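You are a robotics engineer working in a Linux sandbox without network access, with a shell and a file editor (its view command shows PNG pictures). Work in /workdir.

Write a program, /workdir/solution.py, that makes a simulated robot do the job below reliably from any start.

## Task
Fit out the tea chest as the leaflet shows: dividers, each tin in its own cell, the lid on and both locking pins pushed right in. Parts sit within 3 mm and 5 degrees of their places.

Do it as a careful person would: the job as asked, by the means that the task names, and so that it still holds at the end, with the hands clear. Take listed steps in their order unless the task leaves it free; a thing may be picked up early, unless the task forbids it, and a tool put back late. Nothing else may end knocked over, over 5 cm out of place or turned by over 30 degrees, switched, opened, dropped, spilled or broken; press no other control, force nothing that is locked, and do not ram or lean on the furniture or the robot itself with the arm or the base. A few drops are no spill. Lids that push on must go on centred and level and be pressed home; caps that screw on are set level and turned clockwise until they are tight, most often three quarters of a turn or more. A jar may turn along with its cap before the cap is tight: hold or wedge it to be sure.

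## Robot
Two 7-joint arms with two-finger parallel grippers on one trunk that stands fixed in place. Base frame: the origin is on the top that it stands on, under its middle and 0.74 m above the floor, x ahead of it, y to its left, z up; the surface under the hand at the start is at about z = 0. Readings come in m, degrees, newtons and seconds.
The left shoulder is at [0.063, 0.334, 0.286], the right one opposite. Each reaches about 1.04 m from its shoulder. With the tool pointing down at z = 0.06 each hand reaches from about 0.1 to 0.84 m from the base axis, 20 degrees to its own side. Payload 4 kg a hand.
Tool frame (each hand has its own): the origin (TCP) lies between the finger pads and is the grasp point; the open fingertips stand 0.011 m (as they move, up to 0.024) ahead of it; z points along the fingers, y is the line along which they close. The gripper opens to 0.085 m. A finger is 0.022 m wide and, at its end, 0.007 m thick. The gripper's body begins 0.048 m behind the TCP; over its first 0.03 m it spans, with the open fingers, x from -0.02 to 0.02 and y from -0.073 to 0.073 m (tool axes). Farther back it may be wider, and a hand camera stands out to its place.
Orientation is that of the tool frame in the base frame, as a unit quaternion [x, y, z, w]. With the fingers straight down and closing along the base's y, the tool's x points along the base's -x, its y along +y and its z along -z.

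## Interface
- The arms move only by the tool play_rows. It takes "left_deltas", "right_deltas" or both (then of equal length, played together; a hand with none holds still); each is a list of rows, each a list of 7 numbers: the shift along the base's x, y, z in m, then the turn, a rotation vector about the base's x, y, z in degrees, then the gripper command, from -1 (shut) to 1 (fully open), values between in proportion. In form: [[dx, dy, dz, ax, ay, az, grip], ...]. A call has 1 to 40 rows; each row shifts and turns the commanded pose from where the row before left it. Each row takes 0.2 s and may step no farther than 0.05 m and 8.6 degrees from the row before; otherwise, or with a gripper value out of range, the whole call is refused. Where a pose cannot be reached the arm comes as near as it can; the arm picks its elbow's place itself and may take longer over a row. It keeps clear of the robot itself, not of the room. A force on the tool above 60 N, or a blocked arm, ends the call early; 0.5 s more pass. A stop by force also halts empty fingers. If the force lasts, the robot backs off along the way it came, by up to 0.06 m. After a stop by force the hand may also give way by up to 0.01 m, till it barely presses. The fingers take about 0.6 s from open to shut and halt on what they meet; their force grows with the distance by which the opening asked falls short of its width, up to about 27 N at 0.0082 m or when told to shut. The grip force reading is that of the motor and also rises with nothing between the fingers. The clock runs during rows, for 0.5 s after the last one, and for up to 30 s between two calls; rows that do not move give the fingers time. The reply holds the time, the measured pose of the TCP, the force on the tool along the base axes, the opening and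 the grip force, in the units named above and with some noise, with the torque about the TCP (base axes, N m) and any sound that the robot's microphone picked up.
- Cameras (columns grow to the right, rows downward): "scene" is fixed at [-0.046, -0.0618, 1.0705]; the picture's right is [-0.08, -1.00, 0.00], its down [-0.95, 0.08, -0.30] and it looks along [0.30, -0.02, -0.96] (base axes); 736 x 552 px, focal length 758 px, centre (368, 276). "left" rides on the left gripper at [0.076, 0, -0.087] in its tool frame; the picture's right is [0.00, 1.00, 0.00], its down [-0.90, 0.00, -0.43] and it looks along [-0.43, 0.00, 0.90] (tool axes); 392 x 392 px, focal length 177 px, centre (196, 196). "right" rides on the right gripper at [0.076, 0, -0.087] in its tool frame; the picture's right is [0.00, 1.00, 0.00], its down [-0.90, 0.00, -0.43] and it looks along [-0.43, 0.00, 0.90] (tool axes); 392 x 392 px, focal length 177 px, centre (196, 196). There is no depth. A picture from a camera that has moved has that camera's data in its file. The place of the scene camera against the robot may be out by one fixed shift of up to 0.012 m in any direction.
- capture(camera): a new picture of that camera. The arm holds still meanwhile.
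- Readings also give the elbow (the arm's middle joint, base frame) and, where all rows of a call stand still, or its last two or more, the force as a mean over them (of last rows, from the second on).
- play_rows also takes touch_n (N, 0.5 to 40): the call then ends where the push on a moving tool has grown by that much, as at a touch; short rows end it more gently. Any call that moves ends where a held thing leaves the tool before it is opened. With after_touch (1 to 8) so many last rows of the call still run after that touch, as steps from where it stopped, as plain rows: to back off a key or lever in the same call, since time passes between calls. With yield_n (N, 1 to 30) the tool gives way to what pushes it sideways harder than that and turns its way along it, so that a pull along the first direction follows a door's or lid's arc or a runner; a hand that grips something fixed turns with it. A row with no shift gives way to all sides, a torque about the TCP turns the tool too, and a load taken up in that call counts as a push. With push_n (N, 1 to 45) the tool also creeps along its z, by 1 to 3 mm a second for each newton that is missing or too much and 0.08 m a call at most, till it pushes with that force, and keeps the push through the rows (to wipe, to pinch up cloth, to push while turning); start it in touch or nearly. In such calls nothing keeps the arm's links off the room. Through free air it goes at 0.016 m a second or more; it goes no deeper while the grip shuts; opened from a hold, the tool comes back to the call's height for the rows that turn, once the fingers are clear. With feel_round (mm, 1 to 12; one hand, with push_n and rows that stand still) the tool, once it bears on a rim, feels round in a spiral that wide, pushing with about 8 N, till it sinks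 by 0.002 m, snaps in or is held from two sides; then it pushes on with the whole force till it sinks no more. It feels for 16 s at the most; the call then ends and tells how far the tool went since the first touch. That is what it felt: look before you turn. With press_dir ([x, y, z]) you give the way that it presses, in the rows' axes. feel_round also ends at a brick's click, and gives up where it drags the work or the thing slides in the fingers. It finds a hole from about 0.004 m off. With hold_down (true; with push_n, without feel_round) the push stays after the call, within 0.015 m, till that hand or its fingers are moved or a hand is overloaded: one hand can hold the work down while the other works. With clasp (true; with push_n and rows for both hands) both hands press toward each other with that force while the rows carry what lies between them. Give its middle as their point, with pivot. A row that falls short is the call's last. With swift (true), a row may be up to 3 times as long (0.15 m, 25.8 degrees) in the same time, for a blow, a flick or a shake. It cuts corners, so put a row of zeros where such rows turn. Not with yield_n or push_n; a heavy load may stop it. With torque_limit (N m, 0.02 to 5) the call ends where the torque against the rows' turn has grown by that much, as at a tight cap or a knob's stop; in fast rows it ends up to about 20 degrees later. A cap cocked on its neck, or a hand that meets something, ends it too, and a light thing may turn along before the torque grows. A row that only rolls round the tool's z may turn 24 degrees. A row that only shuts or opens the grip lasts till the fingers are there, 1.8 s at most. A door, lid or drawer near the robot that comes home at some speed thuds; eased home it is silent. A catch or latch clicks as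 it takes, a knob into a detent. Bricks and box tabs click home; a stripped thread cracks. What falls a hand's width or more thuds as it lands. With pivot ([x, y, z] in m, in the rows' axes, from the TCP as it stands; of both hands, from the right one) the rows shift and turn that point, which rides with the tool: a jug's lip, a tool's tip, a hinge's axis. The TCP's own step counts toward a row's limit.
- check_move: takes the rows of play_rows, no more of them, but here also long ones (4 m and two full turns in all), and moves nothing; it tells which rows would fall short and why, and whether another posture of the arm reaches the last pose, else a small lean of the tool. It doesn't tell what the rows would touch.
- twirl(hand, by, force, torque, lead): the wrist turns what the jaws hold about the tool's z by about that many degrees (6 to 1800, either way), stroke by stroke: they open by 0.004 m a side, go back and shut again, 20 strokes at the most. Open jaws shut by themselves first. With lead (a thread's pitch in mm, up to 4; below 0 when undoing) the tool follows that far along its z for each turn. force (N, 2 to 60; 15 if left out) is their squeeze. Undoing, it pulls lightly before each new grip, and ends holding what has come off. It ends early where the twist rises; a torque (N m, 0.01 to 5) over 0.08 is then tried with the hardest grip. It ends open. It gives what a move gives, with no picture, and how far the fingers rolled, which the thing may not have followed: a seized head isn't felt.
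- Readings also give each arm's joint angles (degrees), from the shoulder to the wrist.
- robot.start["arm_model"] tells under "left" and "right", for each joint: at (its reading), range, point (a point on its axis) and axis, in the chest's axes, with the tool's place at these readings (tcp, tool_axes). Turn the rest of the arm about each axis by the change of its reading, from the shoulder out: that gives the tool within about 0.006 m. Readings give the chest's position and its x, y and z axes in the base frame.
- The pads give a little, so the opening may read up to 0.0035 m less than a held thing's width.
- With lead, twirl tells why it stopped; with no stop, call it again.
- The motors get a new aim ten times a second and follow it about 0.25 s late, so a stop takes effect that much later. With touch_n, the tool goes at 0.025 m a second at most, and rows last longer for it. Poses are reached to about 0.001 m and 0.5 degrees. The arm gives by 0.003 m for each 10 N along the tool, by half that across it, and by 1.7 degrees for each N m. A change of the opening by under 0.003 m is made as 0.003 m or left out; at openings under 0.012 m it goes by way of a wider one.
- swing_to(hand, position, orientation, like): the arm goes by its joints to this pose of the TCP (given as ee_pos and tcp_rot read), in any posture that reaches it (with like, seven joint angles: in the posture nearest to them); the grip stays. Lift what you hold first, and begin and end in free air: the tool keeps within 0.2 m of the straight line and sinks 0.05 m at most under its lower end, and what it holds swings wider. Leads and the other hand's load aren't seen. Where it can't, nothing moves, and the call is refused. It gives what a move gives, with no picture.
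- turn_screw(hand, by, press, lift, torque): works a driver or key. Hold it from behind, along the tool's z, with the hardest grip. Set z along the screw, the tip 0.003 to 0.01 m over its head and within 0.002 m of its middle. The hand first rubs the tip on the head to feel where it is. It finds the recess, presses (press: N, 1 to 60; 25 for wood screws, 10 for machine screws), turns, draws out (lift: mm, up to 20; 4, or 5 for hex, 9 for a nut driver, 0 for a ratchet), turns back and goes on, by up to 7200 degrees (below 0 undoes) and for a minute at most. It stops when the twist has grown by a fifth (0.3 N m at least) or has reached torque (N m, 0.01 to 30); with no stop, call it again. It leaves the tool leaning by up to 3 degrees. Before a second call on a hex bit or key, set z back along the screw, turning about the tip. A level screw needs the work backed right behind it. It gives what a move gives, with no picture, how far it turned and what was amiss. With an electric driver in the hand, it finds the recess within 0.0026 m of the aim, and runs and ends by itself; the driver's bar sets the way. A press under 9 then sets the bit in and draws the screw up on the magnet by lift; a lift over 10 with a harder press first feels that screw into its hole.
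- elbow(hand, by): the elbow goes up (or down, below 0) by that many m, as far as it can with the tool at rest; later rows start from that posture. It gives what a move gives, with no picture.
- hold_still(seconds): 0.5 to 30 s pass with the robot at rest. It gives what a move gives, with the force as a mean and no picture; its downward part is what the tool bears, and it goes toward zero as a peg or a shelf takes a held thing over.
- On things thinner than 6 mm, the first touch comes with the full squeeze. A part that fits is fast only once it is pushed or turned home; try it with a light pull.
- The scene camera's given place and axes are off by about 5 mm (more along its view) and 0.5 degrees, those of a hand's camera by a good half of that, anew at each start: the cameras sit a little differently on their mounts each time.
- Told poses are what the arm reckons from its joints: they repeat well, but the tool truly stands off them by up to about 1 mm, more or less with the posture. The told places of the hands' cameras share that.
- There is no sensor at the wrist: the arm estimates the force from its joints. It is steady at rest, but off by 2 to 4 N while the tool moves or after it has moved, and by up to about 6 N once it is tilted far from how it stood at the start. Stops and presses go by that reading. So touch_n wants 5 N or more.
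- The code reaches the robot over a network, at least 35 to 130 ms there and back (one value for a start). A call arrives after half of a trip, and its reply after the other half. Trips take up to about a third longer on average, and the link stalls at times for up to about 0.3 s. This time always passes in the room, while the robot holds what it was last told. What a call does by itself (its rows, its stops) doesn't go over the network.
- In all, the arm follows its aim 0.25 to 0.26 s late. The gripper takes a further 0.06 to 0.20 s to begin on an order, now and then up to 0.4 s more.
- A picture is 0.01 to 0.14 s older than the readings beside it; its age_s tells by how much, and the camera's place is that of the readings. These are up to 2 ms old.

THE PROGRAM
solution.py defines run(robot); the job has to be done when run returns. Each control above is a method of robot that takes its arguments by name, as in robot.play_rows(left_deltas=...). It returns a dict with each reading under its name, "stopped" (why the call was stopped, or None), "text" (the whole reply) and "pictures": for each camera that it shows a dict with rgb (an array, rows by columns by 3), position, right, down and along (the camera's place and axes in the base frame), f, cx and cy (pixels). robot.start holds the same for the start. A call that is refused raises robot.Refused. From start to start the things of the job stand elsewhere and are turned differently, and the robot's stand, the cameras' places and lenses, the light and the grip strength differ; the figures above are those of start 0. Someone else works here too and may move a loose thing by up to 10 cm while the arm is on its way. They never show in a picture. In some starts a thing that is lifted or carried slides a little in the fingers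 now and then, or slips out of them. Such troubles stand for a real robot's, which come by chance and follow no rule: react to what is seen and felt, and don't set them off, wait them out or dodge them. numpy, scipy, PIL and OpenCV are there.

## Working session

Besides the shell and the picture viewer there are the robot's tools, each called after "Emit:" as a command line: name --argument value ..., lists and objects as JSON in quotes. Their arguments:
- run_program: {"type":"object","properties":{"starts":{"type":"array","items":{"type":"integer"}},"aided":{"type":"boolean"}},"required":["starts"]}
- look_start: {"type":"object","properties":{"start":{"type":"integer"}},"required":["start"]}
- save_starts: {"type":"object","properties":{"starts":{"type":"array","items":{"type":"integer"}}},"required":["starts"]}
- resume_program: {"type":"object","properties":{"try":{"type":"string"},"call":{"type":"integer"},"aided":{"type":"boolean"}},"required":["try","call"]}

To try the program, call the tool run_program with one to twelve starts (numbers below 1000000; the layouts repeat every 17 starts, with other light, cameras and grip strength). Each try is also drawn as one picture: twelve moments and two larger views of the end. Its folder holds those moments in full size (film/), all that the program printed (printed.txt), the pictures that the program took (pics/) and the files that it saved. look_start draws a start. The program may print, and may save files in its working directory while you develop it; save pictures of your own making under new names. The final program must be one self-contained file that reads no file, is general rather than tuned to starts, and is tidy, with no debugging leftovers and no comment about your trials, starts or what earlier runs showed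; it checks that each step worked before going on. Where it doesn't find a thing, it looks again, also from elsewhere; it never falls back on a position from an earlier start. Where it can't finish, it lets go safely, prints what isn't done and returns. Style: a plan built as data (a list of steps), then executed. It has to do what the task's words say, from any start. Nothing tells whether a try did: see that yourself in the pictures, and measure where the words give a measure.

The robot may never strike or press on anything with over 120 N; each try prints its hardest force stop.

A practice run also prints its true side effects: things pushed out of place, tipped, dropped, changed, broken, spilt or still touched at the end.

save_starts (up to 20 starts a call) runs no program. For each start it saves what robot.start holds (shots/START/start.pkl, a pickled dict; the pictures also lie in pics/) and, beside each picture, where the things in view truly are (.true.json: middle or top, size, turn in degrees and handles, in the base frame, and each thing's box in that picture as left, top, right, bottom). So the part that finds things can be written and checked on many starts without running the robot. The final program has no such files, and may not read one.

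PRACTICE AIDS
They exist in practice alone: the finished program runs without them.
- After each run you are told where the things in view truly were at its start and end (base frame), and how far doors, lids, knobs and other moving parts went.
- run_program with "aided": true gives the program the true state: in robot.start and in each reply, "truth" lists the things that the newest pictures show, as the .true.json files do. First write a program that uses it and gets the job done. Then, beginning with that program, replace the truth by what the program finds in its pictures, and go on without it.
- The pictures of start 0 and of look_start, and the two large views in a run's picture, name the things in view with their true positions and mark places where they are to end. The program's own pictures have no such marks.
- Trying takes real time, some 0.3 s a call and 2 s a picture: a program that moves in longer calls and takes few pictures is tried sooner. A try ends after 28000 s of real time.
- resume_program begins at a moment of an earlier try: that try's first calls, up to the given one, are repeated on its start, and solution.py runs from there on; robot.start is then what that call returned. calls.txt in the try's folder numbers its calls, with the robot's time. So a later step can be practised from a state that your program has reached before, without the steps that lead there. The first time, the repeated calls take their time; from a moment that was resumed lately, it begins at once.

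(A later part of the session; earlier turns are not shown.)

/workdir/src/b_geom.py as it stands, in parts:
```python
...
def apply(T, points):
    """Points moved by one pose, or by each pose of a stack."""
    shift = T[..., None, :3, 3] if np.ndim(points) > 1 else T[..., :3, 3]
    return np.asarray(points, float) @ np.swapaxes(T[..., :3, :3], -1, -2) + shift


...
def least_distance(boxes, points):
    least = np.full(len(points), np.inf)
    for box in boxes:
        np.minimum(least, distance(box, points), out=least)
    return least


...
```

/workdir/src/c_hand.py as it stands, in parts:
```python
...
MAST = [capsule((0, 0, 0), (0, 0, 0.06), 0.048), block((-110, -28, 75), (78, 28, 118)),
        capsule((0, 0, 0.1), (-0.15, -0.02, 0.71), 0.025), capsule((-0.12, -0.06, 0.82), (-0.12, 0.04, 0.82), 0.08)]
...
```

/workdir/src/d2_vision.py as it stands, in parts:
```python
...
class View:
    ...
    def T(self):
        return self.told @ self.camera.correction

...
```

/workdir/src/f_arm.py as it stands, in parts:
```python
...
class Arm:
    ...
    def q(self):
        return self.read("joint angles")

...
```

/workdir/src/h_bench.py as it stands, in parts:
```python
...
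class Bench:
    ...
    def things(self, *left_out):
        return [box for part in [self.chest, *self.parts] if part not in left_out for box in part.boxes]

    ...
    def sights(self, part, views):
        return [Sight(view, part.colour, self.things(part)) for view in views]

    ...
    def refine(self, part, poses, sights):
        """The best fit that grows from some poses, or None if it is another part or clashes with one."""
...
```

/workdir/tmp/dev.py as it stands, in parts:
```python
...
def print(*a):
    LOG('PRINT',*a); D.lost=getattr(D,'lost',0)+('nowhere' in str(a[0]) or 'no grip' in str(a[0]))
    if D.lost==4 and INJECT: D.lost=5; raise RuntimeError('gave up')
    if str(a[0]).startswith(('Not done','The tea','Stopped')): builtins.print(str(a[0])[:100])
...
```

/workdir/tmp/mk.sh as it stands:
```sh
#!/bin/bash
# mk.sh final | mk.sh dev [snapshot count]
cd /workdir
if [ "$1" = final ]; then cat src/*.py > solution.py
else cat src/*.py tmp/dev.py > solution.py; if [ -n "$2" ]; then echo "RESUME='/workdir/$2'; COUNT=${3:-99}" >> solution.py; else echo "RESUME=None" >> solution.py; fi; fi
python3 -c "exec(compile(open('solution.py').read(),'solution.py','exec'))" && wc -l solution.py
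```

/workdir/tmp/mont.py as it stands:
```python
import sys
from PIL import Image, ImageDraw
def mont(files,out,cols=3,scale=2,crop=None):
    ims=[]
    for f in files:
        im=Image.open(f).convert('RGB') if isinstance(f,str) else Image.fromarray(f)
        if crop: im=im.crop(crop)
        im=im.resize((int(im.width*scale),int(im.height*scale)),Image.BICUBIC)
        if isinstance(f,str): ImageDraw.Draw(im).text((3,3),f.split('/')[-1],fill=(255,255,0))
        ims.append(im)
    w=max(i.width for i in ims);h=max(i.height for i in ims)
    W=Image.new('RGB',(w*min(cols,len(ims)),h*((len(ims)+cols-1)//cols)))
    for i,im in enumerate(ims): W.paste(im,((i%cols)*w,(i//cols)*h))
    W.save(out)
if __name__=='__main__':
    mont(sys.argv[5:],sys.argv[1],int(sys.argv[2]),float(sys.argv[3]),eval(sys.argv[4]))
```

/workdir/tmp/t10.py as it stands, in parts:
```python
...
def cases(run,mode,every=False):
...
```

```bash
cd /workdir && cat src/j_fit.py; cat tmp/dev.py
```

```text
# ---------------------------------------------------------------- taking, fitting and checking

ATTEMPTS = 18
IN_HAND = np.array([5 * MM, 0.3 * MM, 5 * MM, 0.004, 0.1, 0.005])
ON_THE_KNOB = np.array([4 * MM, 1 * MM, 4 * MM, 0.02, 0.06, 0.06])
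SLIDES = twist([(x, 0, z, 0, angle, 0) for x, z, angle in product((0, -0.006, 0.006), (0, 0.008), (0, -0.15, 0.15))])
TOUCH = 7
HOME = 2.6 * MM


class Fitter:
    """Brings parts to their places, one at a time."""

    def __init__(self, bench):
        self.bench = bench
        self.troubles = (Setback, bench.robot.Refused)
        self.failed, self.presses = [], 0

    def reach(self, arm, track):
        """Swings to the first pose of a track, in a posture that can follow the rest."""
        q, cost = arm.postures(track[None], self.bench.walls(arm))
        if not (np.isfinite(cost[0]) and self.bench.travel(arm, arm.chain.settle(q[0], track[0])[0])):
            raise Setback(f"the {arm.name} arm finds no way there")

    # ---- taking and letting go

    def grasp(self, part, move, views):
        """Comes to a part, takes a last look and shuts the fingers on it."""
        bench, arm, grip = self.bench, move.arm, move.grip
        arm.set_gap(move.opening)
        track = pick_track(part, part.T, grip, move.opening)
        self.reach(arm, track)
        arm.go(track[1], touch_n=TOUCH + 3)
        view = bench.capture(arm)
        if not bench.bears_out(view, part, if_hidden=True):
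            raise Setback("it is no longer where it was")
        bench.measure(part, views + [view])
        _, near, goal, _ = pick_track(part, part.T, grip, move.opening)
        arm.go(near)
        if grip.by_feel:
            self.feel_down(part, move, goal)
        else:
            arm.go(goal, touch_n=TOUCH + 2)
        # Fingers that miss reach farther the more they shut, so near the table they shut in two steps.
        for gap in (grip.width - 9 * MM, 0) if grip.by_feel and grip.width > 0.022 else (0,):
            arm.set_gap(gap)
            found = arm.gap
            if not max(-grip.give, gap + 2 * MM - grip.width) < found - grip.width < 0.45 * grip.give:
                arm.set_gap(max(move.opening, found + 4 * MM))
                raise Setback(f"the fingers shut to {found / MM:.1f} mm on it")
        # The fingers centre the part and square it up.
        off = untwist(inv(part.T @ grip.T) @ arm.T) * (1, 0, 1, 0, 1, 0)
        self.hold(part, arm, inv(grip.T @ twist(off)))

    def feel_down(self, part, move, goal):
        """Feels for what a part lies on, and holds the fingertips so that they just clear that as they shut."""
        arm, grip = move.arm, move.grip
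        arm.go(raised(goal, 6 * MM), touch_n=TOUCH)
        touched = arm.shift(-15 * MM * EZ, step=2 * MM, touch_n=TOUCH - 1)
        ground = lowest(arm.T, hand_balls(arm.gap))
        too_high = ground - lowest(goal, hand_balls(grip.width))
        by_touch = part.kind is LOCKING_PIN and move.home
        if too_high > 3.5 * MM or by_touch and not touched:
            raise Setback("the fingertips did not find what it lies on")
        if by_touch:
            tips = apply(arm.T, fingertip(arm.gap) * EZ)[2]
            cradled = MAT_TOP + 4.5 * MM < tips < MAT_TOP + 9 * MM
            part.believe(levelled(part.T, tips + PIN_OVER_CRADLE * MM if cradled else ground + PIN_RADIUS * MM))
        least = ground + 0.9 * MM - lowest(arm.T, hand_balls(grip.width))
        arm.shift(max(least, (part.T @ grip.T - arm.T)[2, 3] - (4 if touched else 2) * MM) * EZ)

    def hold(self, part, arm, held):
        part.carrier, part.local = arm, held
        arm.load, arm.least_gap = load_balls(part, held), arm.gap - max(2.5 * MM, 0.2 * arm.gap)
        self.bench.lifted.add(part.colour)

    def drag(self, part, move):
        """Sets the shut fingertips on a part and slides it to the move's target."""
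        arm, shift = move.arm, (move.target - part.T)[:3, 3]
        track = drag_track(part.T @ move.grip.T, shift)
        self.bench.park(self.bench.other(arm))
        arm.set_gap(0)
        self.reach(arm, track)
        arm.go(raised(track[1], 0.025), touch_n=TOUCH)
        if arm.shift(-0.04 * EZ, step=3 * MM, touch_n=TOUCH - 1):
            for stretch in (0 * shift, shift):
                arm.shift(stretch, step=4 * MM, push_n=TOUCH + 1, press_dir=[0, 0, -1])
            part.believe(move.target)
        arm.shift(0.012 * EZ, step=5 * MM)
        arm.rise()

    def pick(self, part, move, views):
        arm = move.arm
        self.bench.park(self.bench.other(arm))
        self.grasp(part, move, views)
        taken = arm.T
        if arm.shift(0.025 * EZ, step=5 * MM, touch_n=18):
            arm.move(taken, step=5 * MM)
            self.let_go(part, arm, EZ)
            raise Setback("it does not come free")
        arm.move(to_cruise(taken, arm.balls(), 0.06))

    def hand_over(self, part, move):
        """Holds a part out to the other hand, and lets go once that has it."""
        giver = move.arm
        self.reach(giver, backing(move.target @ inv(part.local)))
        self.grasp(part, move.onward, self.inspect(part, giver, park=False))
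        giver.load = None
        giver.set_gap(move.opening)
        giver.move(backing(giver.T)[1])
        self.bench.park(giver)

    def let_go(self, part, arm, out):
        """Opens the fingers a little and takes the hand away."""
        arm.load = None
        part.believe(part.T)
        arm.set_gap(arm.gap + LET_GO)
        arm.shift(0.012 * out, step=5 * MM)
        arm.rise()

    def put_down(self, part, arm, target):
        """Stands the held part on the table."""
        track = place_track(part, part.local, arm.gap, target, False)
        self.reach(arm, track)
        arm.go(track[1], touch_n=TOUCH + 3)
        arm.shift(-(part.kind.stroke + 8 * MM) * EZ, step=5 * MM, touch_n=TOUCH + 1)
        self.let_go(part, arm, EZ)

    # ---- fitting

    def inspect(self, part, arm, park=True):
        """Measures how the part sits in the fingers; the other hand's camera sees it from the side."""
        bench, other = self.bench, self.bench.other(arm)
        views = [bench.capture(arm)]
        costs = np.minimum(*(degrees_from(s * arm.T[:3, 1] + 0.6 * EZ) for s in (1, -1))) / 20
        side = bench.look(other, part.middle, 0.17 + 0.7 * part.shape.girth, costs, part)
        if park:
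            bench.park(other)
        arm.shift(np.zeros(3))
        if not side:
            return views
        prior = prior_along(part.local[:3, :3], ON_THE_KNOB if part.kind is THE_LID else IN_HAND)
        sights = bench.sights(part, views + [side])
        still = fit(part.shape, part.T, sights, POLISH, prior)[0]
        slid = fit(part.shape, arm.T @ SLIDES @ part.local, sights, ((8, 18), (6, 12)) + POLISH, prior)[0]
        found = slid if weight(slid) > 1.15 * weight(still) else still
        if found.support > 0.2:
            self.hold(part, arm, inv(arm.T) @ found.T)
            if part.kind.way_up and part.kind.way_up(found.T, sights) < -0.1:
                self.hold(part, arm, part.local @ pose(R=turn(EX, 180)))
                raise Setback("it is the other way up")
        return views + [side]

    def insert(self, part, move):
        """Carries the held part to the chest and slides it home; if it catches, looks again and sways it in."""
        bench, arm, kind = self.bench, move.arm, part.kind

        def track():
            return place_track(part, part.local, arm.gap, bench.chest.T @ move.target, True)

        def get_ready():
            ready = track()[1]
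            if np.linalg.norm((ready - arm.T)[:2, 3]) > 4 * MM:
                arm.go(raised(ready, max(0, arm.T[2, 3] - ready[2, 3])), touch_n=TOUCH + 3)
            arm.go(ready, touch_n=TOUCH + 3)

        self.reach(arm, track())
        views = [bench.capture(arm)]
        bench.follow_chest(views)
        get_ready()
        for strokes, sway in enumerate(kind.sways):
            views += [bench.capture(arm)] if strokes < kind.blind_strokes else self.inspect(part, arm)
            bench.follow_chest(views)
            get_ready()
            views, start = [], arm.T
            out = way_out(part, bench.chest.T @ move.target, True)
            if self.stroke(part, move, out, sway):
                self.let_go(part, arm, out)
                part.believe(bench.chest.T @ move.target)
                return
            arm.shift(out * ((start - arm.T)[:3, 3] @ out), step=5 * MM)
        raise Setback("it does not go in")

    def stroke(self, part, move, out, sway):
        """Pushes the held part toward its place, gently at first and firmly once inside. True if it got there.

        The chest stands loose, so a part that catches from the side would shove it along unfelt.
        """
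        bench, arm, kind = self.bench, move.arm, part.kind

        def left():
            return (part.T - bench.chest.T @ move.target)[:3, 3] @ out

        def reached(stop):
            if out[2] < 0.5:
                bench.follow_chest([bench.capture(arm)])
            return left() < max(stop + 2.5 * MM, kind.inside + move.drop)

        if sway:
            arm.shift(-out * (left() - kind.mouth[0]), step=2 * MM, touch_n=TOUCH)
            for stop in kind.mouth[1:]:
                arm.shift(-out * (left() - stop), step=0.18 * MM, sway=sway, touch_n=TOUCH + 2)
                if not reached(stop):
                    return False
        stop = move.drop or -2.5 * MM
        if arm.shift(-out * (left() - stop), step=kind.stroke / 15, touch_n=TOUCH) and left() < kind.stroke / 2:
            arm.shift(-out * (max(left() - stop, 0) + 1.5 * MM), step=kind.stroke / 30, touch_n=kind.firm)
        return reached(stop)

    def press(self, part, shortfall):
        """Pushes a part that stands proud of its place the rest of the way, with shut fingers."""
        bench, kind = self.bench, part.kind
        target = bench.chest.T @ part.place
        out = way_out(part, target, True)
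        options = []
        for arm, yaw in product(bench.arms, (0, 180)):
            goal = target @ pose(np.multiply(kind.push_point, MM) + fingertip(0) * EZ, downward(yaw))
            ready = pose(out * (shortfall + 8 * MM)) @ goal
            track = np.array([to_cruise(ready, hand_balls(0), 0.03), ready, goal])
            clear = room_for(ready, hand_balls(0), bench.things(part)) > 0
            options.append((arm.postures(track[None], bench.walls(arm, parked=True))[1][0] + 9 * (not clear), arm, track))
        _, arm, track = min(options, key=lambda option: option[0])
        bench.park(bench.other(arm))
        arm.set_gap(0)
        self.reach(arm, track)
        arm.go(track[1], touch_n=TOUCH + 3)
        arm.shift(track[2][:3, 3] - track[1][:3, 3] - 3 * MM * out, step=1.2 * MM, touch_n=kind.firm + 4)
        arm.shift(0.012 * out, step=5 * MM)
        arm.rise()
        part.believe(target)
        return arm

    # ---- checking

    def shortfall(self, part, views):
        """How far the part stands out of its place, or None if the views do not show it there."""
        bench, kind = self.bench, part.kind
        target = nearest(bench.chest.T @ part.place @ part.shape.symmetries, part.T)
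        offset = apply(inv(target), part.T[:3, 3])
        along = kind.way_out * (offset @ kind.way_out)
        if np.linalg.norm(offset - along) > 0.01 or apart(target, part.T)[1] > 25:
            return None
        sights = bench.sights(part, views)
        found = fit(part.shape, target @ pose(along), sights, POLISH, kind.seated_freedom)[0]
        corners = part.shape.hull[:, :3]
        errors = apply(inv(target) @ found.T, corners) - corners
        proud = errors @ kind.way_out
        aside = np.linalg.norm(errors - np.outer(proud, kind.way_out), axis=1).mean()
        if bench.merit(part, found, sights) < 0.15 or aside > 4.5 * MM or proud.max() > 0.6 * kind.stroke:
            return None
        if kind.way_up and kind.way_up(found.T, sights) < 0:
            return None
        if proud.max() < HOME:
            part.believe(target, bench.chest)
        else:
            part.believe(found.T)
        return proud.max()

    def confirm(self, part, arm=None):
        """Sees from two sides whether the part is home; an arm that has just left it gives the first view."""
        bench, middle = self.bench, part.middle
        arms = [arm, bench.other(arm)] if arm else bench.by_distance(middle)
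        views = [bench.capture(arm)] if arm else []
        sideways = np.minimum(*(degrees_from(s * part.T[:3, 1] + 1.2 * EZ) for s in (1, -1))) / 25
        while len(views) < 2:
            views.append(bench.look_with_either(arms, middle, 0.18, unlike(views, middle) + sideways, part))
            if not views[-1]:
                raise Setback("neither camera can get a view of it")
        if part is not bench.lid:
            bench.follow_chest(views)
        part.believe(part.T)
        self.shortfall(part, views)
        return part.carrier is bench.chest

    # ---- attempts

    def carry(self, part, move, views):
        """Takes a part and brings it to the move's target. Returns the move that ended it."""
        tried = move.arm, part.T @ move.grip.T
        try:
            self.pick(part, move, views)
            if move.onward:
                self.hand_over(part, move)
                move = move.onward
            if move.home:
                self.insert(part, move)
            else:
                self.put_down(part, move.arm, move.target)
            return move
        except self.troubles:
            self.failed.append(tried)
            self.recover(part)
            raise

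    def recover(self, part):
        """Leaves the hands empty and clear; what one still holds goes back to the table."""
        bench, holder = self.bench, part.carrier
        for arm in bench.arms:
            if (arm is not holder or arm.load is None) and np.linalg.norm(arm.T[:3, 3] - part.middle) < 0.15:
                arm.load = None
                arm.set_gap(max(arm.opening, arm.gap + LET_GO * (arm.opening == 0)))
                arm.shift(-0.03 * arm.T[:3, 2], touch_n=TOUCH + 3)
                arm.rise()
        if holder in bench.arms and holder.load is not None:
            with suppress(*self.troubles):
                bench.park(bench.other(holder))
                holder.rise()
                refuge = Chooser(bench, part).refuge()
                if refuge is not None:
                    self.put_down(part, holder, refuge)
            with suppress(Slipped):
                if holder.load is not None:
                    holder.shift(-lowest(holder.T, holder.balls()) * EZ, step=5 * MM, touch_n=TOUCH + 1)
                    self.let_go(part, holder, EZ)
        if part.carrier in bench.arms:
            part.believe(raised(part.T, -lowest(part.T, part.shape.hull)))

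    def make_room(self, part):
        """Looks over the table again and sets aside a loose neighbour that hems the part in."""
        bench = self.bench
        bench.survey(known=part)
        if Chooser(bench, part, self.failed).choose():
            return
        surface = apply(part.T, part.shape.hull[:, :3])
        gaps = {other: least_distance(other.boxes, surface).min() for other in bench.parts
                if other is not part and other.carrier is None}
        for other in sorted((other for other in gaps if gaps[other] < 0.04), key=gaps.get):
            views = bench.locate(other)
            move = Chooser(bench, other).upright_aside()
            if move:
                self.carry(other, move, views)
                return
        raise Setback("no grip reaches it")

    def attempt(self, part):
        """One go at a part, from a fresh look at it. True if it is then home."""
        bench = self.bench
        if part.carrier is bench.chest and self.confirm(part):
            return True
        views = bench.locate(part)
        shortfall = self.shortfall(part, views)
        if part.carrier is bench.chest:
            return True
        if shortfall is not None and self.presses < 3:
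            self.presses += 1
            return self.confirm(part, self.press(part, shortfall))
        move = Chooser(bench, part, self.failed).choose() or Chooser(bench, part, self.failed, 3 * MM).choose()
        if not move:
            self.make_room(part)
            return False
        if not move.opening:
            self.failed.append((move.arm, part.T @ move.grip.T))
            self.drag(part, move)
            return False
        move = self.carry(part, move, views)
        return move.home and self.confirm(part, move.arm)

    def fit_in(self, part):
        """Brings a part to its place; if it was put there before, sees that it still is. True if it is home."""
        self.failed, self.presses = [], 0
        for _ in range(ATTEMPTS):
            try:
                if self.attempt(part):
                    return True
            except self.troubles as trouble:
                print(f"{part.name}: {trouble}")
        return False


def run(robot):
    bench = Bench(robot)
    fitter = Fitter(bench)
    to_do = bench.parts + [part for part in bench.parts if part.name in LOOK_AGAIN]
    try:
        bench.take_stock()
        while to_do and fitter.fit_in(to_do[0]):
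            to_do.pop(0)
    except fitter.troubles as trouble:
        print(f"Stopped: {trouble}")
    for arm in bench.arms:
        with suppress(*fitter.troubles):
            bench.park(arm)
    names = dict.fromkeys(part.name for part in to_do)
    print("Not done: " + ", ".join(names) if names else "The tea chest is fitted out.")


# ======================= development harness (not part of the final program)
import pickle, os, time as _time, traceback, builtins, sys
np.set_printoptions(precision=1, suppress=True, linewidth=220)
class D:
    n=0; t=0.0; truth={}; out=None; bench=None; verbose=False; hook=None
def LOG(*a):
    D.out.write(f'[{D.n} {D.t:.0f}s c{_time.process_time():.0f}] '+' '.join(map(str,a))+'\n'); D.out.flush()
def DESC(T):
    if T is None: return 'None'
    return f'{T[:3,3]*1000} y{heading(T):.1f} t{np.degrees(np.arccos(np.clip(T[2,2],-1,1))):.1f}'
def TRUE(part,T=None):
    T=part.T if T is None else T
    if T is None: return ''
    key='chest lid' if part.name=='lid' else 'locking pin' if part.name.endswith(' pin') else ' '.join(part.name.split()[1:]) if 'divider' in part.name else part.colour+' tea tin'
    c=[t for t in D.truth if t['name']==key]
    if not c: return ''
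    mid=apply(T,np.array([0,0,.035]) if part.name=='lid' else np.array([.001,0,0]) if part.name.endswith(' pin') else np.zeros(3))
    t=min(c,key=lambda t:np.linalg.norm(np.array(t['centre'])-mid))
    return f"| truth d={(mid-t['centre'])*1000} y{t.get('yaw')} t{t.get('tilt')}"
class Recorder:
    def __init__(s, robot):
        s.r=robot; s.start=robot.start; s.Refused=robot.Refused; s.f=open('log.pkl','wb') if D.record else None
        s.put('start',{},robot.start); D.truth=robot.start.get('truth',[])
    def put(s,name,kw,r):
        if not s.f: return
        r={k:v for k,v in r.items() if k!='text' or name=='start' or r.get('stopped')}
        if r.get('pictures'): r['pictures']={c:{k:v for k,v in p.items() if k!='rgb'} for c,p in r['pictures'].items()}
        pickle.dump((name,kw,r),s.f); s.f.flush()
    def __getattr__(s,name):
        def f(**kw):
            try: r=getattr(s.r,name)(**kw)
            except s.Refused as e:
                s.put(name,kw,{'refused':str(e)}); LOG('REFUSED',name,str(e)[:200]); raise
            D.n+=1; D.t=r.get('time',D.t); D.truth=r.get('truth',D.truth); s.put(name,kw,r)
            if r.get('stopped'):
                h=kw.get('hand') or ('left' if 'left_deltas' in kw else 'right')
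                LOG('   stop:',r['stopped'].split(';')[0][:110],np.array(r[h+'_ee_pos'])*1000,'F',r[h+'_force'],'touch',kw.get('touch_n'))
            snd=[l for l in r.get('text','').split('\n') if 'sound' in l or 'hear' in l]
            if snd: LOG('   SOUND',snd)
            return r
        return f
def WRAP(cls,name,after=None,before=None):
    f=getattr(cls,name)
    def g(self,*a,**k):
        if before: before(self,*a,**k)
        r=f(self,*a,**k)
        if after: after(r,self,*a,**k)
        return r
    setattr(cls,name,g)
def SNAP(fitter,part):
    LOG('=====',part.name)
    if not D.record: return
    b=fitter.bench
    S=dict(n=D.n,extra=[(0,p.decoys) for p in b.parts],lifted=b.lifted,parts=[(p.name,p.carrier is b.chest,p.local) for p in [b.chest]+b.parts],cams=[(c.mount,c.correction,c.greys) for c in b.cameras.values()],
           furniture=[tuple(x) for x in b.furniture],backdrop=[tuple(x) for x in b.backdrop],fixtures=[tuple(x) for x in b.fixtures],bystanders=[tuple(x) for x in b.bystanders],area=b.area,mats=[tuple(x) for x in b.mats],surveys=b.surveys,
           arms=[a.opening for a in b.arms],readings=dict(b.arms[0].readings),start={k:v for k,v in b.robot.start.items() if k in('arm_model','chest position')},index=b.parts.index(part))
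    pickle.dump(S,open(f'snap{D.n:04d}.pkl','wb'))
def RESTORE(robot,S):
    class R: pass
    fake=R(); fake.start={**S['readings'],**S['start'],'pictures':{h:dict(position=np.zeros(3),right=EX,down=EY,along=EZ) for h in HANDS}}
    b=Bench(fake); b.robot=robot
    for a,o,c,(m,co,g) in zip(b.arms,S['arms'],b.cameras.values(),S['cams']): a.robot=robot; a.opening=o; a.aim=a.T; c.mount,c.correction,c.greys=m,co,g
    for p,(n,inch,loc) in zip([b.chest]+b.parts,S['parts']): p.carrier,p.local=(b.chest if inch else None),loc
    for p,x in zip(b.parts,S.get('extra',[])): p.decoys=x[1]
    b.furniture,b.backdrop,b.fixtures=([Box(*x) for x in S[k]] for k in('furniture','backdrop','fixtures')); b.area,b.surveys=S['area'],S['surveys']; b.mats=[Box(*x) for x in S.get('mats',[])]; b.lifted=S.get('lifted',set()); b.bystanders=[Box(*x) for x in S.get('bystanders',[])]
    return b
def _chest(b): return 'chest '+DESC(b.chest.T)
def _init(r,b,robot): D.bench=b
WRAP(Bench,'__init__',_init)
WRAP(Bench,'find_chest',lambda r,b:LOG('find_chest',_chest(b)))
WRAP(Bench,'calibrate',lambda r,b,arm:LOG('calibrate',arm.name,untwist(b.cameras[arm].correction)[:3]*1000,np.round(np.degrees(untwist(b.cameras[arm].correction)[3:]),2).tolist(),_chest(b)))
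WRAP(Bench,'find_bystander',lambda r,b,*a:LOG('bystander',r and DESC(inv(b.chest.T)@r[-1].T)))
def _survey(r,b,*a,**k):
    for p in b.parts:
        if p.carrier is None: LOG('  survey',p.name,DESC(p.T))
    LOG('  flat',[DESC(m.T)[:-5] for m in b.mats[::3]])
WRAP(Bench,'survey',_survey)
WRAP(Bench,'look',lambda r,b,*a,**k:r is None and LOG('  look failed',a[0].name,a[1]*1000))
WRAP(Bench,'locate',lambda r,b,p:LOG('locate',DESC(p.T),len(r),'views merit %.2f'%b.track(p,r)[1],TRUE(p)))
def _fpre(b,v): D.cb=b.chest.T
def _follow(r,b,v):
    l,a=apart(D.cb,b.chest.T)
    if l>.0008 or a>.4: LOG('  chest moved',(b.chest.T-D.cb)[:2,3]*1000,'%.1f'%(heading(b.chest.T)-heading(D.cb)),len(v),'views')
WRAP(Bench,'follow_chest',_follow,_fpre)
def _choose(m,c):
    if not m: return LOG('choose NONE')
    Q=c.bench.chest.T@m.target if m.home else m.target
    LOG(f'choose {m.arm.name} cost {m.cost:.1f} tilts {tilt(c.part.T@m.grip.T):.0f}/{tilt(Q@m.grip.T):.0f} w{m.grip.width*1000:.0f} open{m.opening*1000:.0f} drop{m.drop*1000:.0f} home={m.home}',DESC(Q),'HANDOVER' if m.onward else '')
WRAP(Chooser,'choose',_choose)
WRAP(Fitter,'fit_in',before=SNAP,after=lambda r,f,p:LOG('fit_in',p.name,r))
WRAP(Fitter,'grasp',lambda r,f,p,m,v:LOG('grasped gap %.1f'%(m.arm.gap*1000),'held-nominal',untwist(m.grip.T@p.local)[:3]*1000,TRUE(p)))
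def _pre(f,p,arm,park=True): D.before=p.local
def _insp(r,f,p,arm,park=True):
    x=untwist(p.local@inv(D.before)); LOG('  inspect',len(r),'views d(tool)',(p.local-D.before)[:3,3]*1000,np.degrees(x[3:]),'sup %.2f'%f.bench.track(p,r)[0].support,TRUE(p))
WRAP(Fitter,'inspect',_insp,_pre)
WRAP(Fitter,'stroke',lambda r,f,p,m,out,sway:LOG('  stroke',r,'sway %.1f'%(sway*1000),'part-goal',(p.T-f.bench.chest.T@m.target)[:3,3]*1000,'F',m.arm.read('force'),'gap %.1f'%(m.arm.gap*1000)))
def _spre(f,p,v): D.sb=p.T
def _short(r,f,p,v):
    tg=nearest(f.bench.chest.T@p.place@p.shape.symmetries,D.sb); x=untwist(inv(tg)@D.sb)
    if np.linalg.norm(x[:3])<.03: LOG('  shortfall',None if r is None else round(r*1000,1),x[:3]*1000,np.degrees(x[3:]),TRUE(p))
WRAP(Fitter,'shortfall',_short,_spre)
WRAP(Fitter,'confirm',lambda r,f,p,arm=None:LOG('confirm',r))
WRAP(Fitter,'feel_down',lambda r,f,p,m,g:LOG('  felt: tips',round(lowest(m.arm.T,hand_balls(m.grip.width))*1000,1),'nominal',round(lowest(g,hand_balls(m.grip.width))*1000,1)))
WRAP(Fitter,'drag',before=lambda f,p,m:LOG('DRAG',(m.target-p.T)[:3,3]*1000,'at',m.grip.T[:3,3]*1000))
WRAP(Fitter,'press',before=lambda f,p,s:LOG('PRESS'))
WRAP(Fitter,'make_room',before=lambda f,p:LOG('MAKE ROOM'))
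WRAP(Fitter,'put_down',lambda r,f,p,arm,t:LOG('put_down',DESC(p.T),TRUE(p)))
WRAP(Fitter,'recover',before=lambda f,p:LOG('RECOVER',repr(sys.exc_info()[1])))
WRAP(Arm,'route',lambda r,a,*x:(r is None or len(r)>3) and LOG('  route',a.name,None if r is None else len(r)))
# ---- practice only: let go of a carried part at a chance moment, to exercise the recoveries
D.drop_at=None; D.drops={}
def _arm_drop(r,f,p,m,v):
    key='divider' if 'divider' in p.name else p.name.split()[-1]
    D.drop_at=None
    if D.drops.get(p.name,0)<2 and D.rng.uniform()<INJECT.get(key,0)*.3**D.drops.get(p.name,0): D.drop_at=(D.t+D.rng.uniform(3,9),m.arm,p)
WRAP(Fitter,'grasp',_arm_drop)
_call=Arm.call
def call(arm,control,**kw):
    if not D.drop_at or D.drop_at[1] is not arm or arm.load is None: return _call(arm,control,**kw)
    left=D.drop_at[0]-D.t
    if control=='swing_to':
        q=np.array(kw['like']); takes=1+np.abs(q-arm.q).max()/22
        if left>takes: return _call(arm,control,**kw)
        if left>1:
            q=arm.q+(q-arm.q)*(left/takes); T=arm.chain.forward(q)[0]
            _call(arm,control,hand=arm.name,position=T[:3,3].tolist(),orientation=Rotation.from_matrix(T[:3,:3]).as_quat().tolist(),like=q.tolist())
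    elif left>0: return _call(arm,control,**kw)
    p=D.drop_at[2]; D.drop_at=None; D.drops[p.name]=D.drops.get(p.name,0)+1; LOG('INJECTED DROP',DESC(p.T))
    row=lambda g:{arm.name+'_deltas':[[0.,0,0,0,0,0,g]]*3}
    arm.robot.play_rows(**row(min(1,2*(arm.gap+.012)/FULL_GAP-1)))
    return _call(arm,'play_rows',**row(-1.))
Arm.call=call
def print(*a):
    LOG('PRINT',*a); D.lost=getattr(D,'lost',0)+('nowhere' in str(a[0]) or 'no grip' in str(a[0]))
    if D.lost==4 and INJECT: D.lost=5; raise RuntimeError('gave up')
    if str(a[0]).startswith(('Not done','The tea','Stopped')): builtins.print(str(a[0])[:100])
_run=run
def run(robot):
    D.record=type(robot).__name__!='Replay'; D.out=open('dev.txt','w') if D.record else sys.stdout
    r=Recorder(robot); D.rng=np.random.default_rng(int(_time.time()*1000)%10**6+os.getpid())
    try:
        if RESUME:
            S=pickle.load(open(RESUME,'rb')); D.n=S['n']; b=RESTORE(r,S); f=Fitter(b)
            for p in b.parts[S['index']:][:COUNT]:
                if not f.fit_in(p): break
        elif ONLY:
            b=Bench(r); f=Fitter(b); b.take_stock(); res=[]
            for p in b.parts:
                if any(k in p.name for k in ONLY): res.append(p.name.split()[0][:2]+('+' if f.fit_in(p) else 'FAIL'))
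            builtins.print(' '.join(res))
        else: _run(r)
    except Exception:
        LOG(traceback.format_exc()); builtins.print(traceback.format_exc()[-300:])
        if not D.record: raise
    import resource
    builtins.print(f'calls {D.n} t {D.t:.0f} cpu {_time.process_time():.0f} rss {resource.getrusage(0).ru_maxrss//1024} real {_time.time()-T0:.0f}')
INJECT={}; ONLY=None; T0=_time.time()
```

```bash
cd /workdir && cat tmp/off.py tmp/w2.py tmp/t12.py tmp/t10.py tmp/ev.py
```

```text
from vlib import *
import os
from PIL import Image
from pics import pics
_s=open('/workdir/tmp/dev.py').read()
exec(_s[_s.index('def RESTORE'):_s.index('def _chest')])
def key_of(name): return 'chest lid' if name=='lid' else 'locking pin' if name.endswith(' pin') else ' '.join(name.split()[1:]) if 'divider' in name else name.split()[0]+' tea tin'
class Run:
    def __init__(s,run):
        s.name=run; s.dir=f'/workdir/runs/{run}'; f=open(s.dir+'/log.pkl','rb'); s.L=[]; s.ref=[]
        while True:
            try: e=pickle.load(f)
            except (EOFError,pickle.UnpicklingError): break
            if 'refused' in e[2]: s.ref.append((len(s.L)-1,e))
            else: s.L.append(e)
        s.P=pics(run); s.snaps=sorted(int(os.path.basename(p)[4:8]) for p in glob.glob(s.dir+'/snap*.pkl'))
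        s.caps=[n for n,e in enumerate(s.L) if e[0]=='capture']
    def readings(s,n):
        while 'left_ee_pos' not in s.L[n][2]: n-=1
        return {k:v for k,v in s.L[n][2].items() if k.startswith(HANDS)}
    def snap(s,n): return pickle.load(open(s.dir+'/snap%04d.pkl'%max([k for k in s.snaps if k<=n] or s.snaps[:1]),'rb'))
    def bench(s,n):
        S=s.snap(n); b=RESTORE(None,S); b.current=b.parts[S['index']]; b.arms[0].readings.update(s.readings(n)); 'bystanders' in S or s.furnish(b); return b
    def furnish(s,b):
        f=s.dir+'/furn.pkl'
        if not os.path.exists(f):
            a=RESTORE(None,s.snap(0)); a.backdrop=[]; V=[s.view(a,n) for n in s.between(6,s.snaps[0])][:26]; c=a.chest.T[:2,3]
            pickle.dump([[tuple(x) for x in a.find_level(sh,col,ar+c,(-10,0,10),V)] for sh,col,ar in ((LEAFLET,'walnut',LEAFLET_AREA),(CRUET_STAND,'white',STAND_AREA))],open(f,'wb'))
        L,St=[[Box(*x) for x in k] for k in pickle.load(open(f,'rb'))]
        b.furniture=b.furniture[:2]+L[:1]; b.bystanders=L[1:]+St; b.backdrop=b.furniture+b.bystanders+b.backdrop[-4:]; b.fixtures=b.bystanders+b.fixtures
    def view(s,b,n):
        b.arms[0].readings.update(s.readings(n)); h=s.L[n][1]['camera']; arm=b.arms[HANDS.index(h)]
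        pic=dict(s.L[n][2]['pictures'][h],rgb=np.array(Image.open(s.P[n]).convert('RGB')))
        class R:
            def capture(_,camera): return {'pictures':{camera:pic}}
        old,b.robot=b.robot,R(); v=b.capture(arm); b.robot=old; v.n,v.hand,v.raw=n,h,pic['rgb']; return v
    def truth(s,n,name=None):
        T=s.L[n][2].get('truth',[]); return [t for t in T if name is None or t['name']==key_of(name)]
    def between(s,a,b): return [n for n in s.caps if a<=n<=b]
def pin_pose(t): return pose(t['centre'],turn(EZ,t['yaw']))@pose((-.0015,0,0))
def crop(v,items,point,half=32,sc=4,raw=False):
    im=draw(v,items,sc); uv,_=v.project(point); u,w=(np.clip(uv,half,392-half)*sc).astype(int)
    return im[w-half*sc:w+half*sc,u-half*sc:u+half*sc]
# redo surveys offline with the real survey(): w2.py first|later RUN..
from off import *
import re
for run in sys.argv[2:]:
    R=Run(run); txt=open(R.dir+'/dev.txt').read(); k0=0
    for n in map(int,re.findall(r'\[(\d+) [^\n]*\]   flat',txt)):
        first=n<=R.snaps[0]; t0=time.time()
        if first!=(sys.argv[1]=='first'): continue
        k0+=1
        if k0>int(os.environ.get('N',3)): break
        b=R.bench(n); caps=[c for c in R.caps if c<=n]
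        if first and 'bystander' not in txt:
            k=[int(x) for x in re.findall(r'\[(\d+) [^\n]*\] calibrate',txt)]; caps=[c for c in caps if c>k[0]][:5]+[c for c in caps if c>k[1]][:5]
        else: caps=caps[-10:]
        if first:
            b.fixtures=[]
            for p in b.parts: p.believe(None)
        else: b.lifted|={b.current.colour}
        V=iter([R.view(b,c) for c in caps]); b.look=lambda *a: next(V,None); b.park=lambda a:None
        b.survey(None if first else b.current); o=[]
        for p in b.parts:
            if p.carrier is not None: continue
            T=[t for c in caps for t in R.truth(c,p.name)]
            if not p.boxes: o.append(p.name+' None'); continue
            if not T: o.append(p.name+' no truth'); continue
            c=p.T[:3,3]+(p.name=='lid')*.035*EZ; t=min(T,key=lambda t:np.linalg.norm(c-t['centre'])); d=(c-t['centre'])*1000
            if np.linalg.norm(d)>6 or first and 'pin' in p.name and abs((heading(p.T)-t['yaw']+180)%360-180)>15: o.append(f'{p.name} {np.round(d)} y{heading(p.T)-t["yaw"]:.0f}')
        print(run[2:3]+run[9:],n,'%.0fs'%(time.time()-t0),len(b.mats)//3,o,flush=True)
# choices for dropped parts, offline
from t10 import *
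for run in sys.argv[2:]:
    k=0
    for R,n,b,p,V,t,T0 in cases(run,sys.argv[1]):
        k+=1
        if k>int(os.environ.get('N',6)): break
        if np.linalg.norm(p.middle-b.chest.middle)<.16: b.follow_chest(V)
        T=b.recognise(p,V,b.around(p),4,.15)
        if T is None or np.linalg.norm(T[:3,3]-t['centre'])>.02: continue
        p.believe(T)
        for a in b.arms: a.readings[a.name+'_joint angles']=a.parked
        t0=time.time(); print(run[2:3]+run[9:],n,np.round((T-b.chest.T)[:3,3]*1000).astype(int),'y%.0f t%.0f'%(heading(T),np.degrees(np.arccos(np.clip(T[2,2],-1,1)))),show(Chooser(b,p).choose() or Chooser(b,p,(),.003).choose(),b,p),'%.0fs'%(time.time()-t0),flush=True)
# redo locates offline; print errors against the truth.  t10.py KEY RUN..   (ALL=1: also parts in their holders)
from t9 import *
def cases(run,mode,every=False):
    R=Run(run); txt=open(R.dir+'/dev.txt').read(); last=None
    M,F=mats(R,txt) if 'mats' not in R.snap(10**5) else (None,None)
    for m in re.finditer(r'\[(\d+) [^\n]*\] locate \[(.*?)\] y(\S+) t(\S+) (\d) views',txt):
        n=int(m[1]); b=R.bench(n-1); p=b.current; c=np.array(m[2].split(),float)/1000
        if mode not in p.name: continue
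        G=[t for k in range(n-4,n+1) for t in R.truth(k,p.name)]
        if not G: continue
        t=min(G,key=lambda t:np.linalg.norm(c-t['centre'])); tc=np.array(t['centre'])
        if not every and (abs(tc[2]-.029)<.002 and t['tilt']<3 or 'pin' in mode and abs(tc[2]-.019)<.0015): continue
        if last is not None and np.linalg.norm(tc-last)<.004: continue
        last=tc
        if M: b.mats,b.fixtures=M,F
        if len(b.mats)<3: b.mats=[x for m in b.mats for x in moved(levelled(m.T,0),MAT.solids)]
        b0=R.bench(R.snaps[0]); b.fixtures=b.bystanders+[x for q in b0.parts if q.boxes for x in holder_boxes(q)]
        if p.name.endswith(' pin') and b.lid.carrier is None: continue
        b.lifted={p.colour}; T=pose(c,turn(EZ,float(m[3]))@turn(EX,float(m[4]))); p.believe(T)
        yield R,n,b,p,[R.view(b,k) for k in [k for k in R.caps if k<=n][-int(m[5]):]],t,T
def holder_boxes(q): return moved(levelled(q.T,q.kind.racked_height),q.kind.holder)
def err(p,T,t):
    if T is None: return 'None'
    pin=p.name.endswith(' pin'); d=(apply(T,np.array([.0015*pin,0,0]))-t['centre'])*1000; tl=np.degrees(np.arccos(np.clip(T[2,2],-1,1)))
    return f"d{np.round(d,1)} y{(heading(T)-t['yaw']+180)%360-180 if pin else (heading(T)-t['yaw']+90)%180-90:.0f} t{tl:.0f}"
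if __name__=='__main__':
  for run in sys.argv[2:]:
    for R,n,b,p,V,t,T0 in cases(run,sys.argv[1],os.environ.get('ALL')):
        if np.linalg.norm(p.middle-b.chest.middle)<.16: b.follow_chest(V)
        t0=time.time(); T=b.recognise(p,V,b.around(p),4,.15)
        if T is not None and not os.environ.get('V') and np.linalg.norm(apply(T,np.array([.0015*p.name.endswith(' pin'),0,0]))-t['centre'])<.0028 and np.linalg.norm(T0[:3,3]-t['centre'])<.004 and (p.name.endswith(' pin') and abs((heading(T)-t['yaw']+180)%360-180)<7 or not p.name.endswith(' pin') and abs(np.degrees(np.arccos(np.clip(T[2,2],-1,1)))-t['tilt'])<6): print('.',end='',flush=True); continue
        print(run[2:3]+run[9:],n,np.round(np.array(t['centre'])*1000).astype(int),'t%d'%t['tilt'],'| was',err(p,T0,t),'| now',err(p,T,t),'%.0fs'%(time.time()-t0),flush=True)
# ev.py RUN... : last true pose of every part, relative to the lid's last pose (aided runs)
from off import *
for run in sys.argv[1:]:
    R=Run(run); last={}
    lid=None
    for n,e in enumerate(R.L):
        for t in e[2].get('truth',[]):
            if t['name']=='chest lid': lid=t
    C=np.array(lid['centre'])*(1,1,0); yaw=(lid['yaw']+180)%180-90; Ci=inv(pose(C,turn(EZ,yaw)))
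    out=[]; worst=0
    for st in PLAN:
        want=apply(st.place,np.array([0,0,.035]) if st.name=='lid' else np.array([.0015,0,0]) if st.name.endswith(' pin') else np.zeros(3)); got=None
        for n,e in enumerate(R.L):
            if e[0]!='capture': continue
            for t in e[2].get('truth',[]):
                if t['name']==key_of(st.name) and np.linalg.norm(apply(Ci,np.array(t['centre']))-want)<.015: got=t
        if got is None: out.append(st.name+' MISSING'); continue
        d=(apply(Ci,np.array(got['centre']))-want)*1000; dy=(got['yaw']-yaw+45)%90-45
        bad=np.linalg.norm(d)>2.2 or abs(dy)>3 or (got.get('tilt',0)>3 and 'pin' not in st.name.split())
        if bad or st.name.endswith(' pin'): out.append(f"{st.name} {np.round(d,1).tolist()} y{dy:.0f} t{got.get('tilt')}"+('!' if bad else ''))
    print(run,' | '.join(out))
```

```bash
cd /workdir && tmp/mk.sh dev && (time timeout 550 python3 tmp/w2.py later 018_start42 018_start45 018_start54 2>&1 | cut -c1-200 | tail -60)
```

```text
2585 solution.py
842 186 23s 2 ['purple tin [-7. -2.  4.] y177']
842 690 26s 2 ['purple tin None', 'right pin None']
842 829 20s 2 ['purple tin [-7.  9.  3.] y68']
845 323 18s 2 []
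845 381 22s 2 []
845 419 9s 2 []
854 551 16s 2 []
854 633 17s 2 []
854 664 12s 2 []
real	2m46.003s
user	2m50.329s
sys	0m1.004s
```

```bash
cd /workdir && (time timeout 280 python3 tmp/t12.py " pin" 018_start45 018_start50 2>&1 | cut -c1-200 | tail -30) ; (time ALL=1 timeout 280 python3 tmp/t10.py " pin" 018_start50 018_start54 017_start20 017_start32 2>&1 | cut -c1-200 | tail -30)
```

```text
845 275 [101 -79   6] y-2 t0 r home c0.8 tilt0 w12/19 tip[14.  0. -2.] 0s
845 294 [170 -85   6] y-5 t0 r aside c3.5 tilt0 w12/19 tip[ 1. -0. -5.] 6s
845 389 [146  78   6] y38 t0 r home c1.3 tilt0 w12/19 tip[14.  0. -2.] 0s
845 395 [171 -84   6] y-5 t0 r aside c3.5 tilt0 w12/19 tip[ 1.  0. -5.] 5s
845 475 [145  78   6] y38 t0 r home c1.2 tilt0 w12/19 tip[14.  0. -2.] 0s
845 503 [-147   58    6] y173 t0 r home c0.8 tilt0 w12/19 tip[14.  0. -2.] 0s
850 412 [119 -85   6] y-134 t0 r aside c3.1 tilt0 w27/34 tip[ 1.  0. -5.] 5s
850 439 [-98 154   6] y-35 t0 l aside c1.5 tilt0 w12/19 tip[14.  0. -2.] 3s
850 612 [-128  152    6] y-35 t0 l aside c1.5 tilt0 w12/19 tip[14.  0. -2.] 3s
850 688 [-147  212    6] y-56 t0 l aside c1.5 tilt0 w12/19 tip[14.  0. -2.] 3s
850 713 [-126  156    6] y-46 t0 l aside c1.5 tilt0 w12/19 tip[14.  0. -2.] 3s
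850 738 [-113  160    6] y-50 t0 l aside c1.5 tilt0 w12/19 tip[14.  0. -2.] 3s
........850 791 [ 428 -434   19] t0 | was d[-1.1 -0.8 -4.2] y0 t0 | now d[-1.  -0.8 -4.2] y0 t0 0s
.......854 500 [ 459 -454   19] t0 | was d[-0.4 -0.6 -4.2] y0 t0 | now d[-0.4 -0.6 -4.2] y0 t0 1s
.....720 731 [336 -42  14] t90 | was d[-3.5  0.7 -3. ] y66 t0 | now d[-1.3  0.1 -0.5] y66 t90 0s
720 785 [ 460 -397   19] t0 | was d[0.  1.2 0.3] y-1 t0 | now None 0s
720 894 [334 -42  14] t90 | was d[-3.1  1.5 -9.5] y53 t0 | now d[-0.6  0.1 -0.5] y134 t90 0s
real	0m38.210s
user	0m37.777s
sys	0m0.197s

real	0m11.264s
user	0m11.083s
sys	0m0.224s
```

```bash
cd /workdir && cat tmp/log.sh tmp/span.sh tmp/pics.py; W=170 tmp/span.sh 018_start42 560 860 | head -90
```

```text
#!/bin/bash
# log.sh RUN [from-pattern] : compact dev log
sed 's/stopped in row [0-9]* (\(left\|right\) hand): the force on the tool changed by as much as was asked/touch/' /workdir/runs/$1/dev.txt | grep -v "follow True\|fit_in .* True\|confirm True" | sed -n "/${2:-.}/,/${3:-NEVERMATCH}/p" | sed "s/'size': \[[^]]*\], //g; s/, 'foot_top_z': \[[^]]*\]//g; s/'name': //g; s/'centre': //g" | cut -c1-${W:-170}
#!/bin/bash
# span.sh RUN a b : log lines between call numbers
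/workdir/tmp/log.sh $1 | awk -F'[][ ]' -v a=$2 -v b=$3 '$2>=a && $2<=b' | grep -v "  survey .*\(divider\|tin\|lid\)"
import sys,glob,os
sys.path.insert(0,'/workdir/tmp')
from mont import mont
def pics(run):
    calls=[int(l.split()[0]) for l in open(f'/workdir/runs/{run}/calls.txt') if l.split()[3]=='capture']
    files=sorted([f for f in glob.glob(f'/workdir/runs/{run}/pics/*.png') if not os.path.basename(f).startswith('000_')],key=lambda f:int(os.path.basename(f).split('_')[0]))
    if len(calls)!=len(files): print('mismatch',len(calls),len(files))
    return dict(zip(calls[-len(files):],files))
if __name__=='__main__':
    P=pics(sys.argv[1]); a,b=int(sys.argv[2]),int(sys.argv[3]); sel={k:f for k,f in P.items() if a<=k<=b}
    print({k:os.path.basename(f) for k,f in sel.items()})
    mont(list(sel.values()),'/workdir/tmp/a.png',int(sys.argv[4]) if len(sys.argv)>4 else 4,float(sys.argv[5]) if len(sys.argv)>5 else 1,eval(sys.argv[6]) if len(sys.argv)>6 else None)
[560 1227s c125]   shortfall -0.9 [-0.2 -0.   0. ] [ 0.   0.  -0.1] | truth d=[ 0.1 -0.   0. ] y-180.0 t0
[560 1227s c125] ===== lid
[564 1234s c126] locate [294.4 249.5   8.8] y0.0 t0.0 2 views merit 0.33 | truth d=[ 0.4 -0.5 -0.2] y-90.0 t0
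[564 1234s c126] choose right cost 0.3 tilts 0/0 w26 open52 drop0 home=True [234.2 -75.5  40. ] y-0.1 t0.0 
[574 1258s c127] grasped gap 26.0 held-nominal [0.5 0.  0.1] | truth d=[ 0.3 -0.2 -0.1] y-90.0 t0
[577 1263s c127] INJECTED DROP [298.1 163.5 119.8] y-0.1 t0.1
[579 1266s c127] RECOVER Slipped('it slipped out of the fingers')
[581 1269s c127] PRINT lid: it slipped out of the fingers
[596 1314s c133] locate [278.2 177.9  41.5] y-11.3 t23.7 3 views merit 0.55 | truth d=[ 1.  -0.8  0.5] y-101.0 t24
[596 1314s c133] choose right cost 1.2 tilts 24/0 w26 open52 drop0 home=True [234.2 -75.5  40. ] y-0.1 t0.0 
[606 1333s c133] grasped gap 26.0 held-nominal [-0.7  0.  -0.6] | truth d=[-0.1  0.1  0.6] y-101.0 t24
[618 1361s c135]   inspect 2 views d(tool) [ 0.2 -0.1  0. ] [ 0.1  0.5 -0.3] sup 0.52 | truth d=[ 0.6 -0.6  0.2] y-90.0 t0
[618 1361s c135]   chest moved [-3.7 -0.5] -0.1 3 views
[621 1367s c135]    stop: touch [232.4 -76.  118.4] F [1.8, 1.7, -0.4] touch 7
[622 1368s c135]   stroke True sway 0.0 part-goal [2.2 0.2 0. ] F [ 2.4 -1.3 12.5] gap 26.0
[629 1378s c135]   shortfall 2.3 [0. 0. 0.] [0. 0. 0.] | truth d=[-2.5 -0.1  0. ] y-90.0 t0
[629 1378s c135] ===== left pin
[635 1390s c136] locate [ 352.1 -341.6   18.8] y-91.6 t0.0 2 views merit 0.46 | truth d=[ 0.1  0.4 -0.2] y-92.0 t0
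[635 1390s c141] choose right cost 3.3 tilts 0/0 w12 open19 drop0 home=False [331.3 179.   13.5] y-46.6 t0.0 
[643 1414s c142]    stop: touch [ 353.2 -342.5   40.3] F [0.5, -0.5, 1.9] touch 6
[644 1415s c142]   felt: tips 17.2 nominal 13.9
[645 1417s c142] grasped gap 11.5 held-nominal [ 0.1 -0.  -3.3] | truth d=[ 0.3  0.6 -0.1] y-92.0 t0
[649 1424s c142] INJECTED DROP [373.7 127.3 112.9] y-51.4 t0.1
[651 1427s c142] RECOVER Slipped('it slipped out of the fingers')
[653 1430s c142] PRINT left pin: it slipped out of the fingers
[690 1508s c147]   chest moved [2.7 0.1] 0.2 10 views
[690 1508s c169]   survey left pin [ 354.2 -286.2   18.8] y88.8 t0.0
[690 1508s c169]   survey right pin None
[690 1508s c169]   flat ['[254.7 209.4 -10.6] y0.1', '[ 257.1 -359.4  -10.5] y178.2']
[695 1540s c170] locate [ 353.5 -286.    18.8] y90.4 t0.0 2 views merit 0.39 | truth d=[-0.5 -0.  -0.2] y88.0 t0
[695 1540s c170] choose left cost 1.4 tilts 0/0 w12 open19 drop0 home=True [233.2  17.5  48.6] y90.0 t0.0 
[706 1572s c171]    stop: touch [ 354.7 -272.8   40.6] F [-2.4, 1.4, 2.1] touch 6
[707 1573s c171]   felt: tips 17.3 nominal 16.4
[708 1574s c171] grasped gap 11.5 held-nominal [-0.   0.  -0.4] | truth d=[ 0.4 -0.4  0.7] y88.0 t0
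[712 1582s c171] INJECTED DROP [233.6  34.7 110.7] y90.2 t0.2
[713 1584s c171]    SOUND ['heard: thud']
[714 1586s c171] RECOVER Slipped('it slipped out of the fingers')
[716 1588s c171] PRINT left pin: it slipped out of the fingers
[722 1599s c172]   chest moved [-0.3 -0.8] 0.3 2 views
[722 1599s c172] locate [232.   70.5   5.8] y-83.9 t0.0 2 views merit 0.31 | truth d=[ 0.1  0.5 -4.2] y-83.0 t159
[722 1599s c172] choose right cost 1.4 tilts 0/0 w12 open19 drop0 home=True [232.4  16.7  48.6] y90.3 t0.0 
[733 1624s c173]    stop: touch [233.7  56.9  24.5] F [0.9, 1.4, 1.4] touch 6
[734 1625s c173]   felt: tips 1.4 nominal 3.3
[735 1626s c173] grasped gap 11.5 held-nominal [-0.3  0.   2.7] | truth d=[-0.1  0.8 -3.4] y-82.0 t159
[739 1638s c173]   chest moved [-0.1 -0.6] -0.4 1 views
[745 1652s c174]   chest moved [ 0.2 -3.5] 0.1 1 views
[745 1652s c174]   stroke False sway 0.8 part-goal [ 0.4 13.2  0.5] F [0.3 8.  0.5] gap 11.5
[751 1663s c174]   chest moved [ 0.3 -3.8] 0.3 1 views
[751 1663s c174]   stroke False sway 1.2 part-goal [ 0.9 13.3  1.3] F [0.1 6.1 1. ] gap 11.5
[758 1675s c174]   chest moved [ 0.3 -4.2] -0.3 1 views
[758 1675s c174]   stroke False sway 1.6 part-goal [-1.8 13.5  0.3] F [1.  7.1 0.9] gap 11.5
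[759 1676s c174] RECOVER Setback('it does not go in')
[763 1689s c174]    stop: touch [286.8 134.3  34.2] F [1.0, 0.5, 2.6] touch 8
[766 1693s c174] put_down [300.6 134.3  15.4] y180.0 t0.2 | truth d=[-1.4  0.3  0.4] y180.0 t180
[766 1693s c174] PRINT left pin: it does not go in
[772 1705s c176] locate [302.9 133.8  14.8] y-179.9 t0.0 2 views merit 0.35 | truth d=[ 0.9 -0.2 -0.2] y180.0 t180
[772 1705s c176] choose right cost 1.6 tilts 0/0 w12 open19 drop0 home=True [234.    3.2  48.6] y89.8 t0.0 
[781 1723s c176]    stop: touch [289.7 134.7  33.1] F [0.2, 0.7, 2.3] touch 6
[782 1724s c176]   felt: tips 10.2 nominal 12.3
[783 1725s c176] grasped gap 11.5 held-nominal [0.3 0.  2.3] | truth d=[ 1.  -0.2  0.2] y-180.0 t180
[797 1754s c177]   stroke True sway 0.8 part-goal [0.1 0.8 0.4] F [0.5 7.4 0.8] gap 11.5
[804 1764s c177]   shortfall 1.5 [-0.2 -0.1 -0. ] [ 0.   0.  -0.2] | truth d=[-0.2 -1.5  0.6] y90.0 t173
[804 1764s c177] ===== right pin
[829 1811s c199]   survey right pin [ 436.7 -283.8    5.8] y8.7 t0.0
[829 1811s c199]   flat ['[254.6 209.6 -10.6] y-0.0', '[ 256.6 -359.8  -10.6] y178.2']
```

```bash
cd /workdir && cat > tmp/q7.py <<'E'
from t10 import *
for R,n,b,p,V,t,T0 in cases(sys.argv[1],' pin',1):
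    if n!=int(sys.argv[2]): continue
    print(p.name,t, [(q.name,q.boxes and np.round(q.T[:3,3]*1000)) for q in b.parts if 'pin' in q.name.split()])
    core=apply(T0,p.shape.core)
    print('things',least_distance(b.things(p)+MAST,core).min(),'bystanders',least_distance(b.bystanders,core*(1,1,0)).min())
    S=b.sights(p,V)
    f=b.refine(p,T0[None],S); print(f)
E
python3 tmp/q7.py 017_start20 785
```

```text
left pin {'name': 'locking pin', 'centre': [0.46, -0.397, 0.019], 'size': [0.027, 0.012, 0.012], 'yaw': 89.0, 'tilt': 0, 'foot_top_z': [0.013, 0.025]} [('left pin', array([ 460., -397.,   19.])), ('right pin', array([ 460., -398.,   21.]))]
things -0.0030512020206411297 bystanders 0.06941618393863921
None
```

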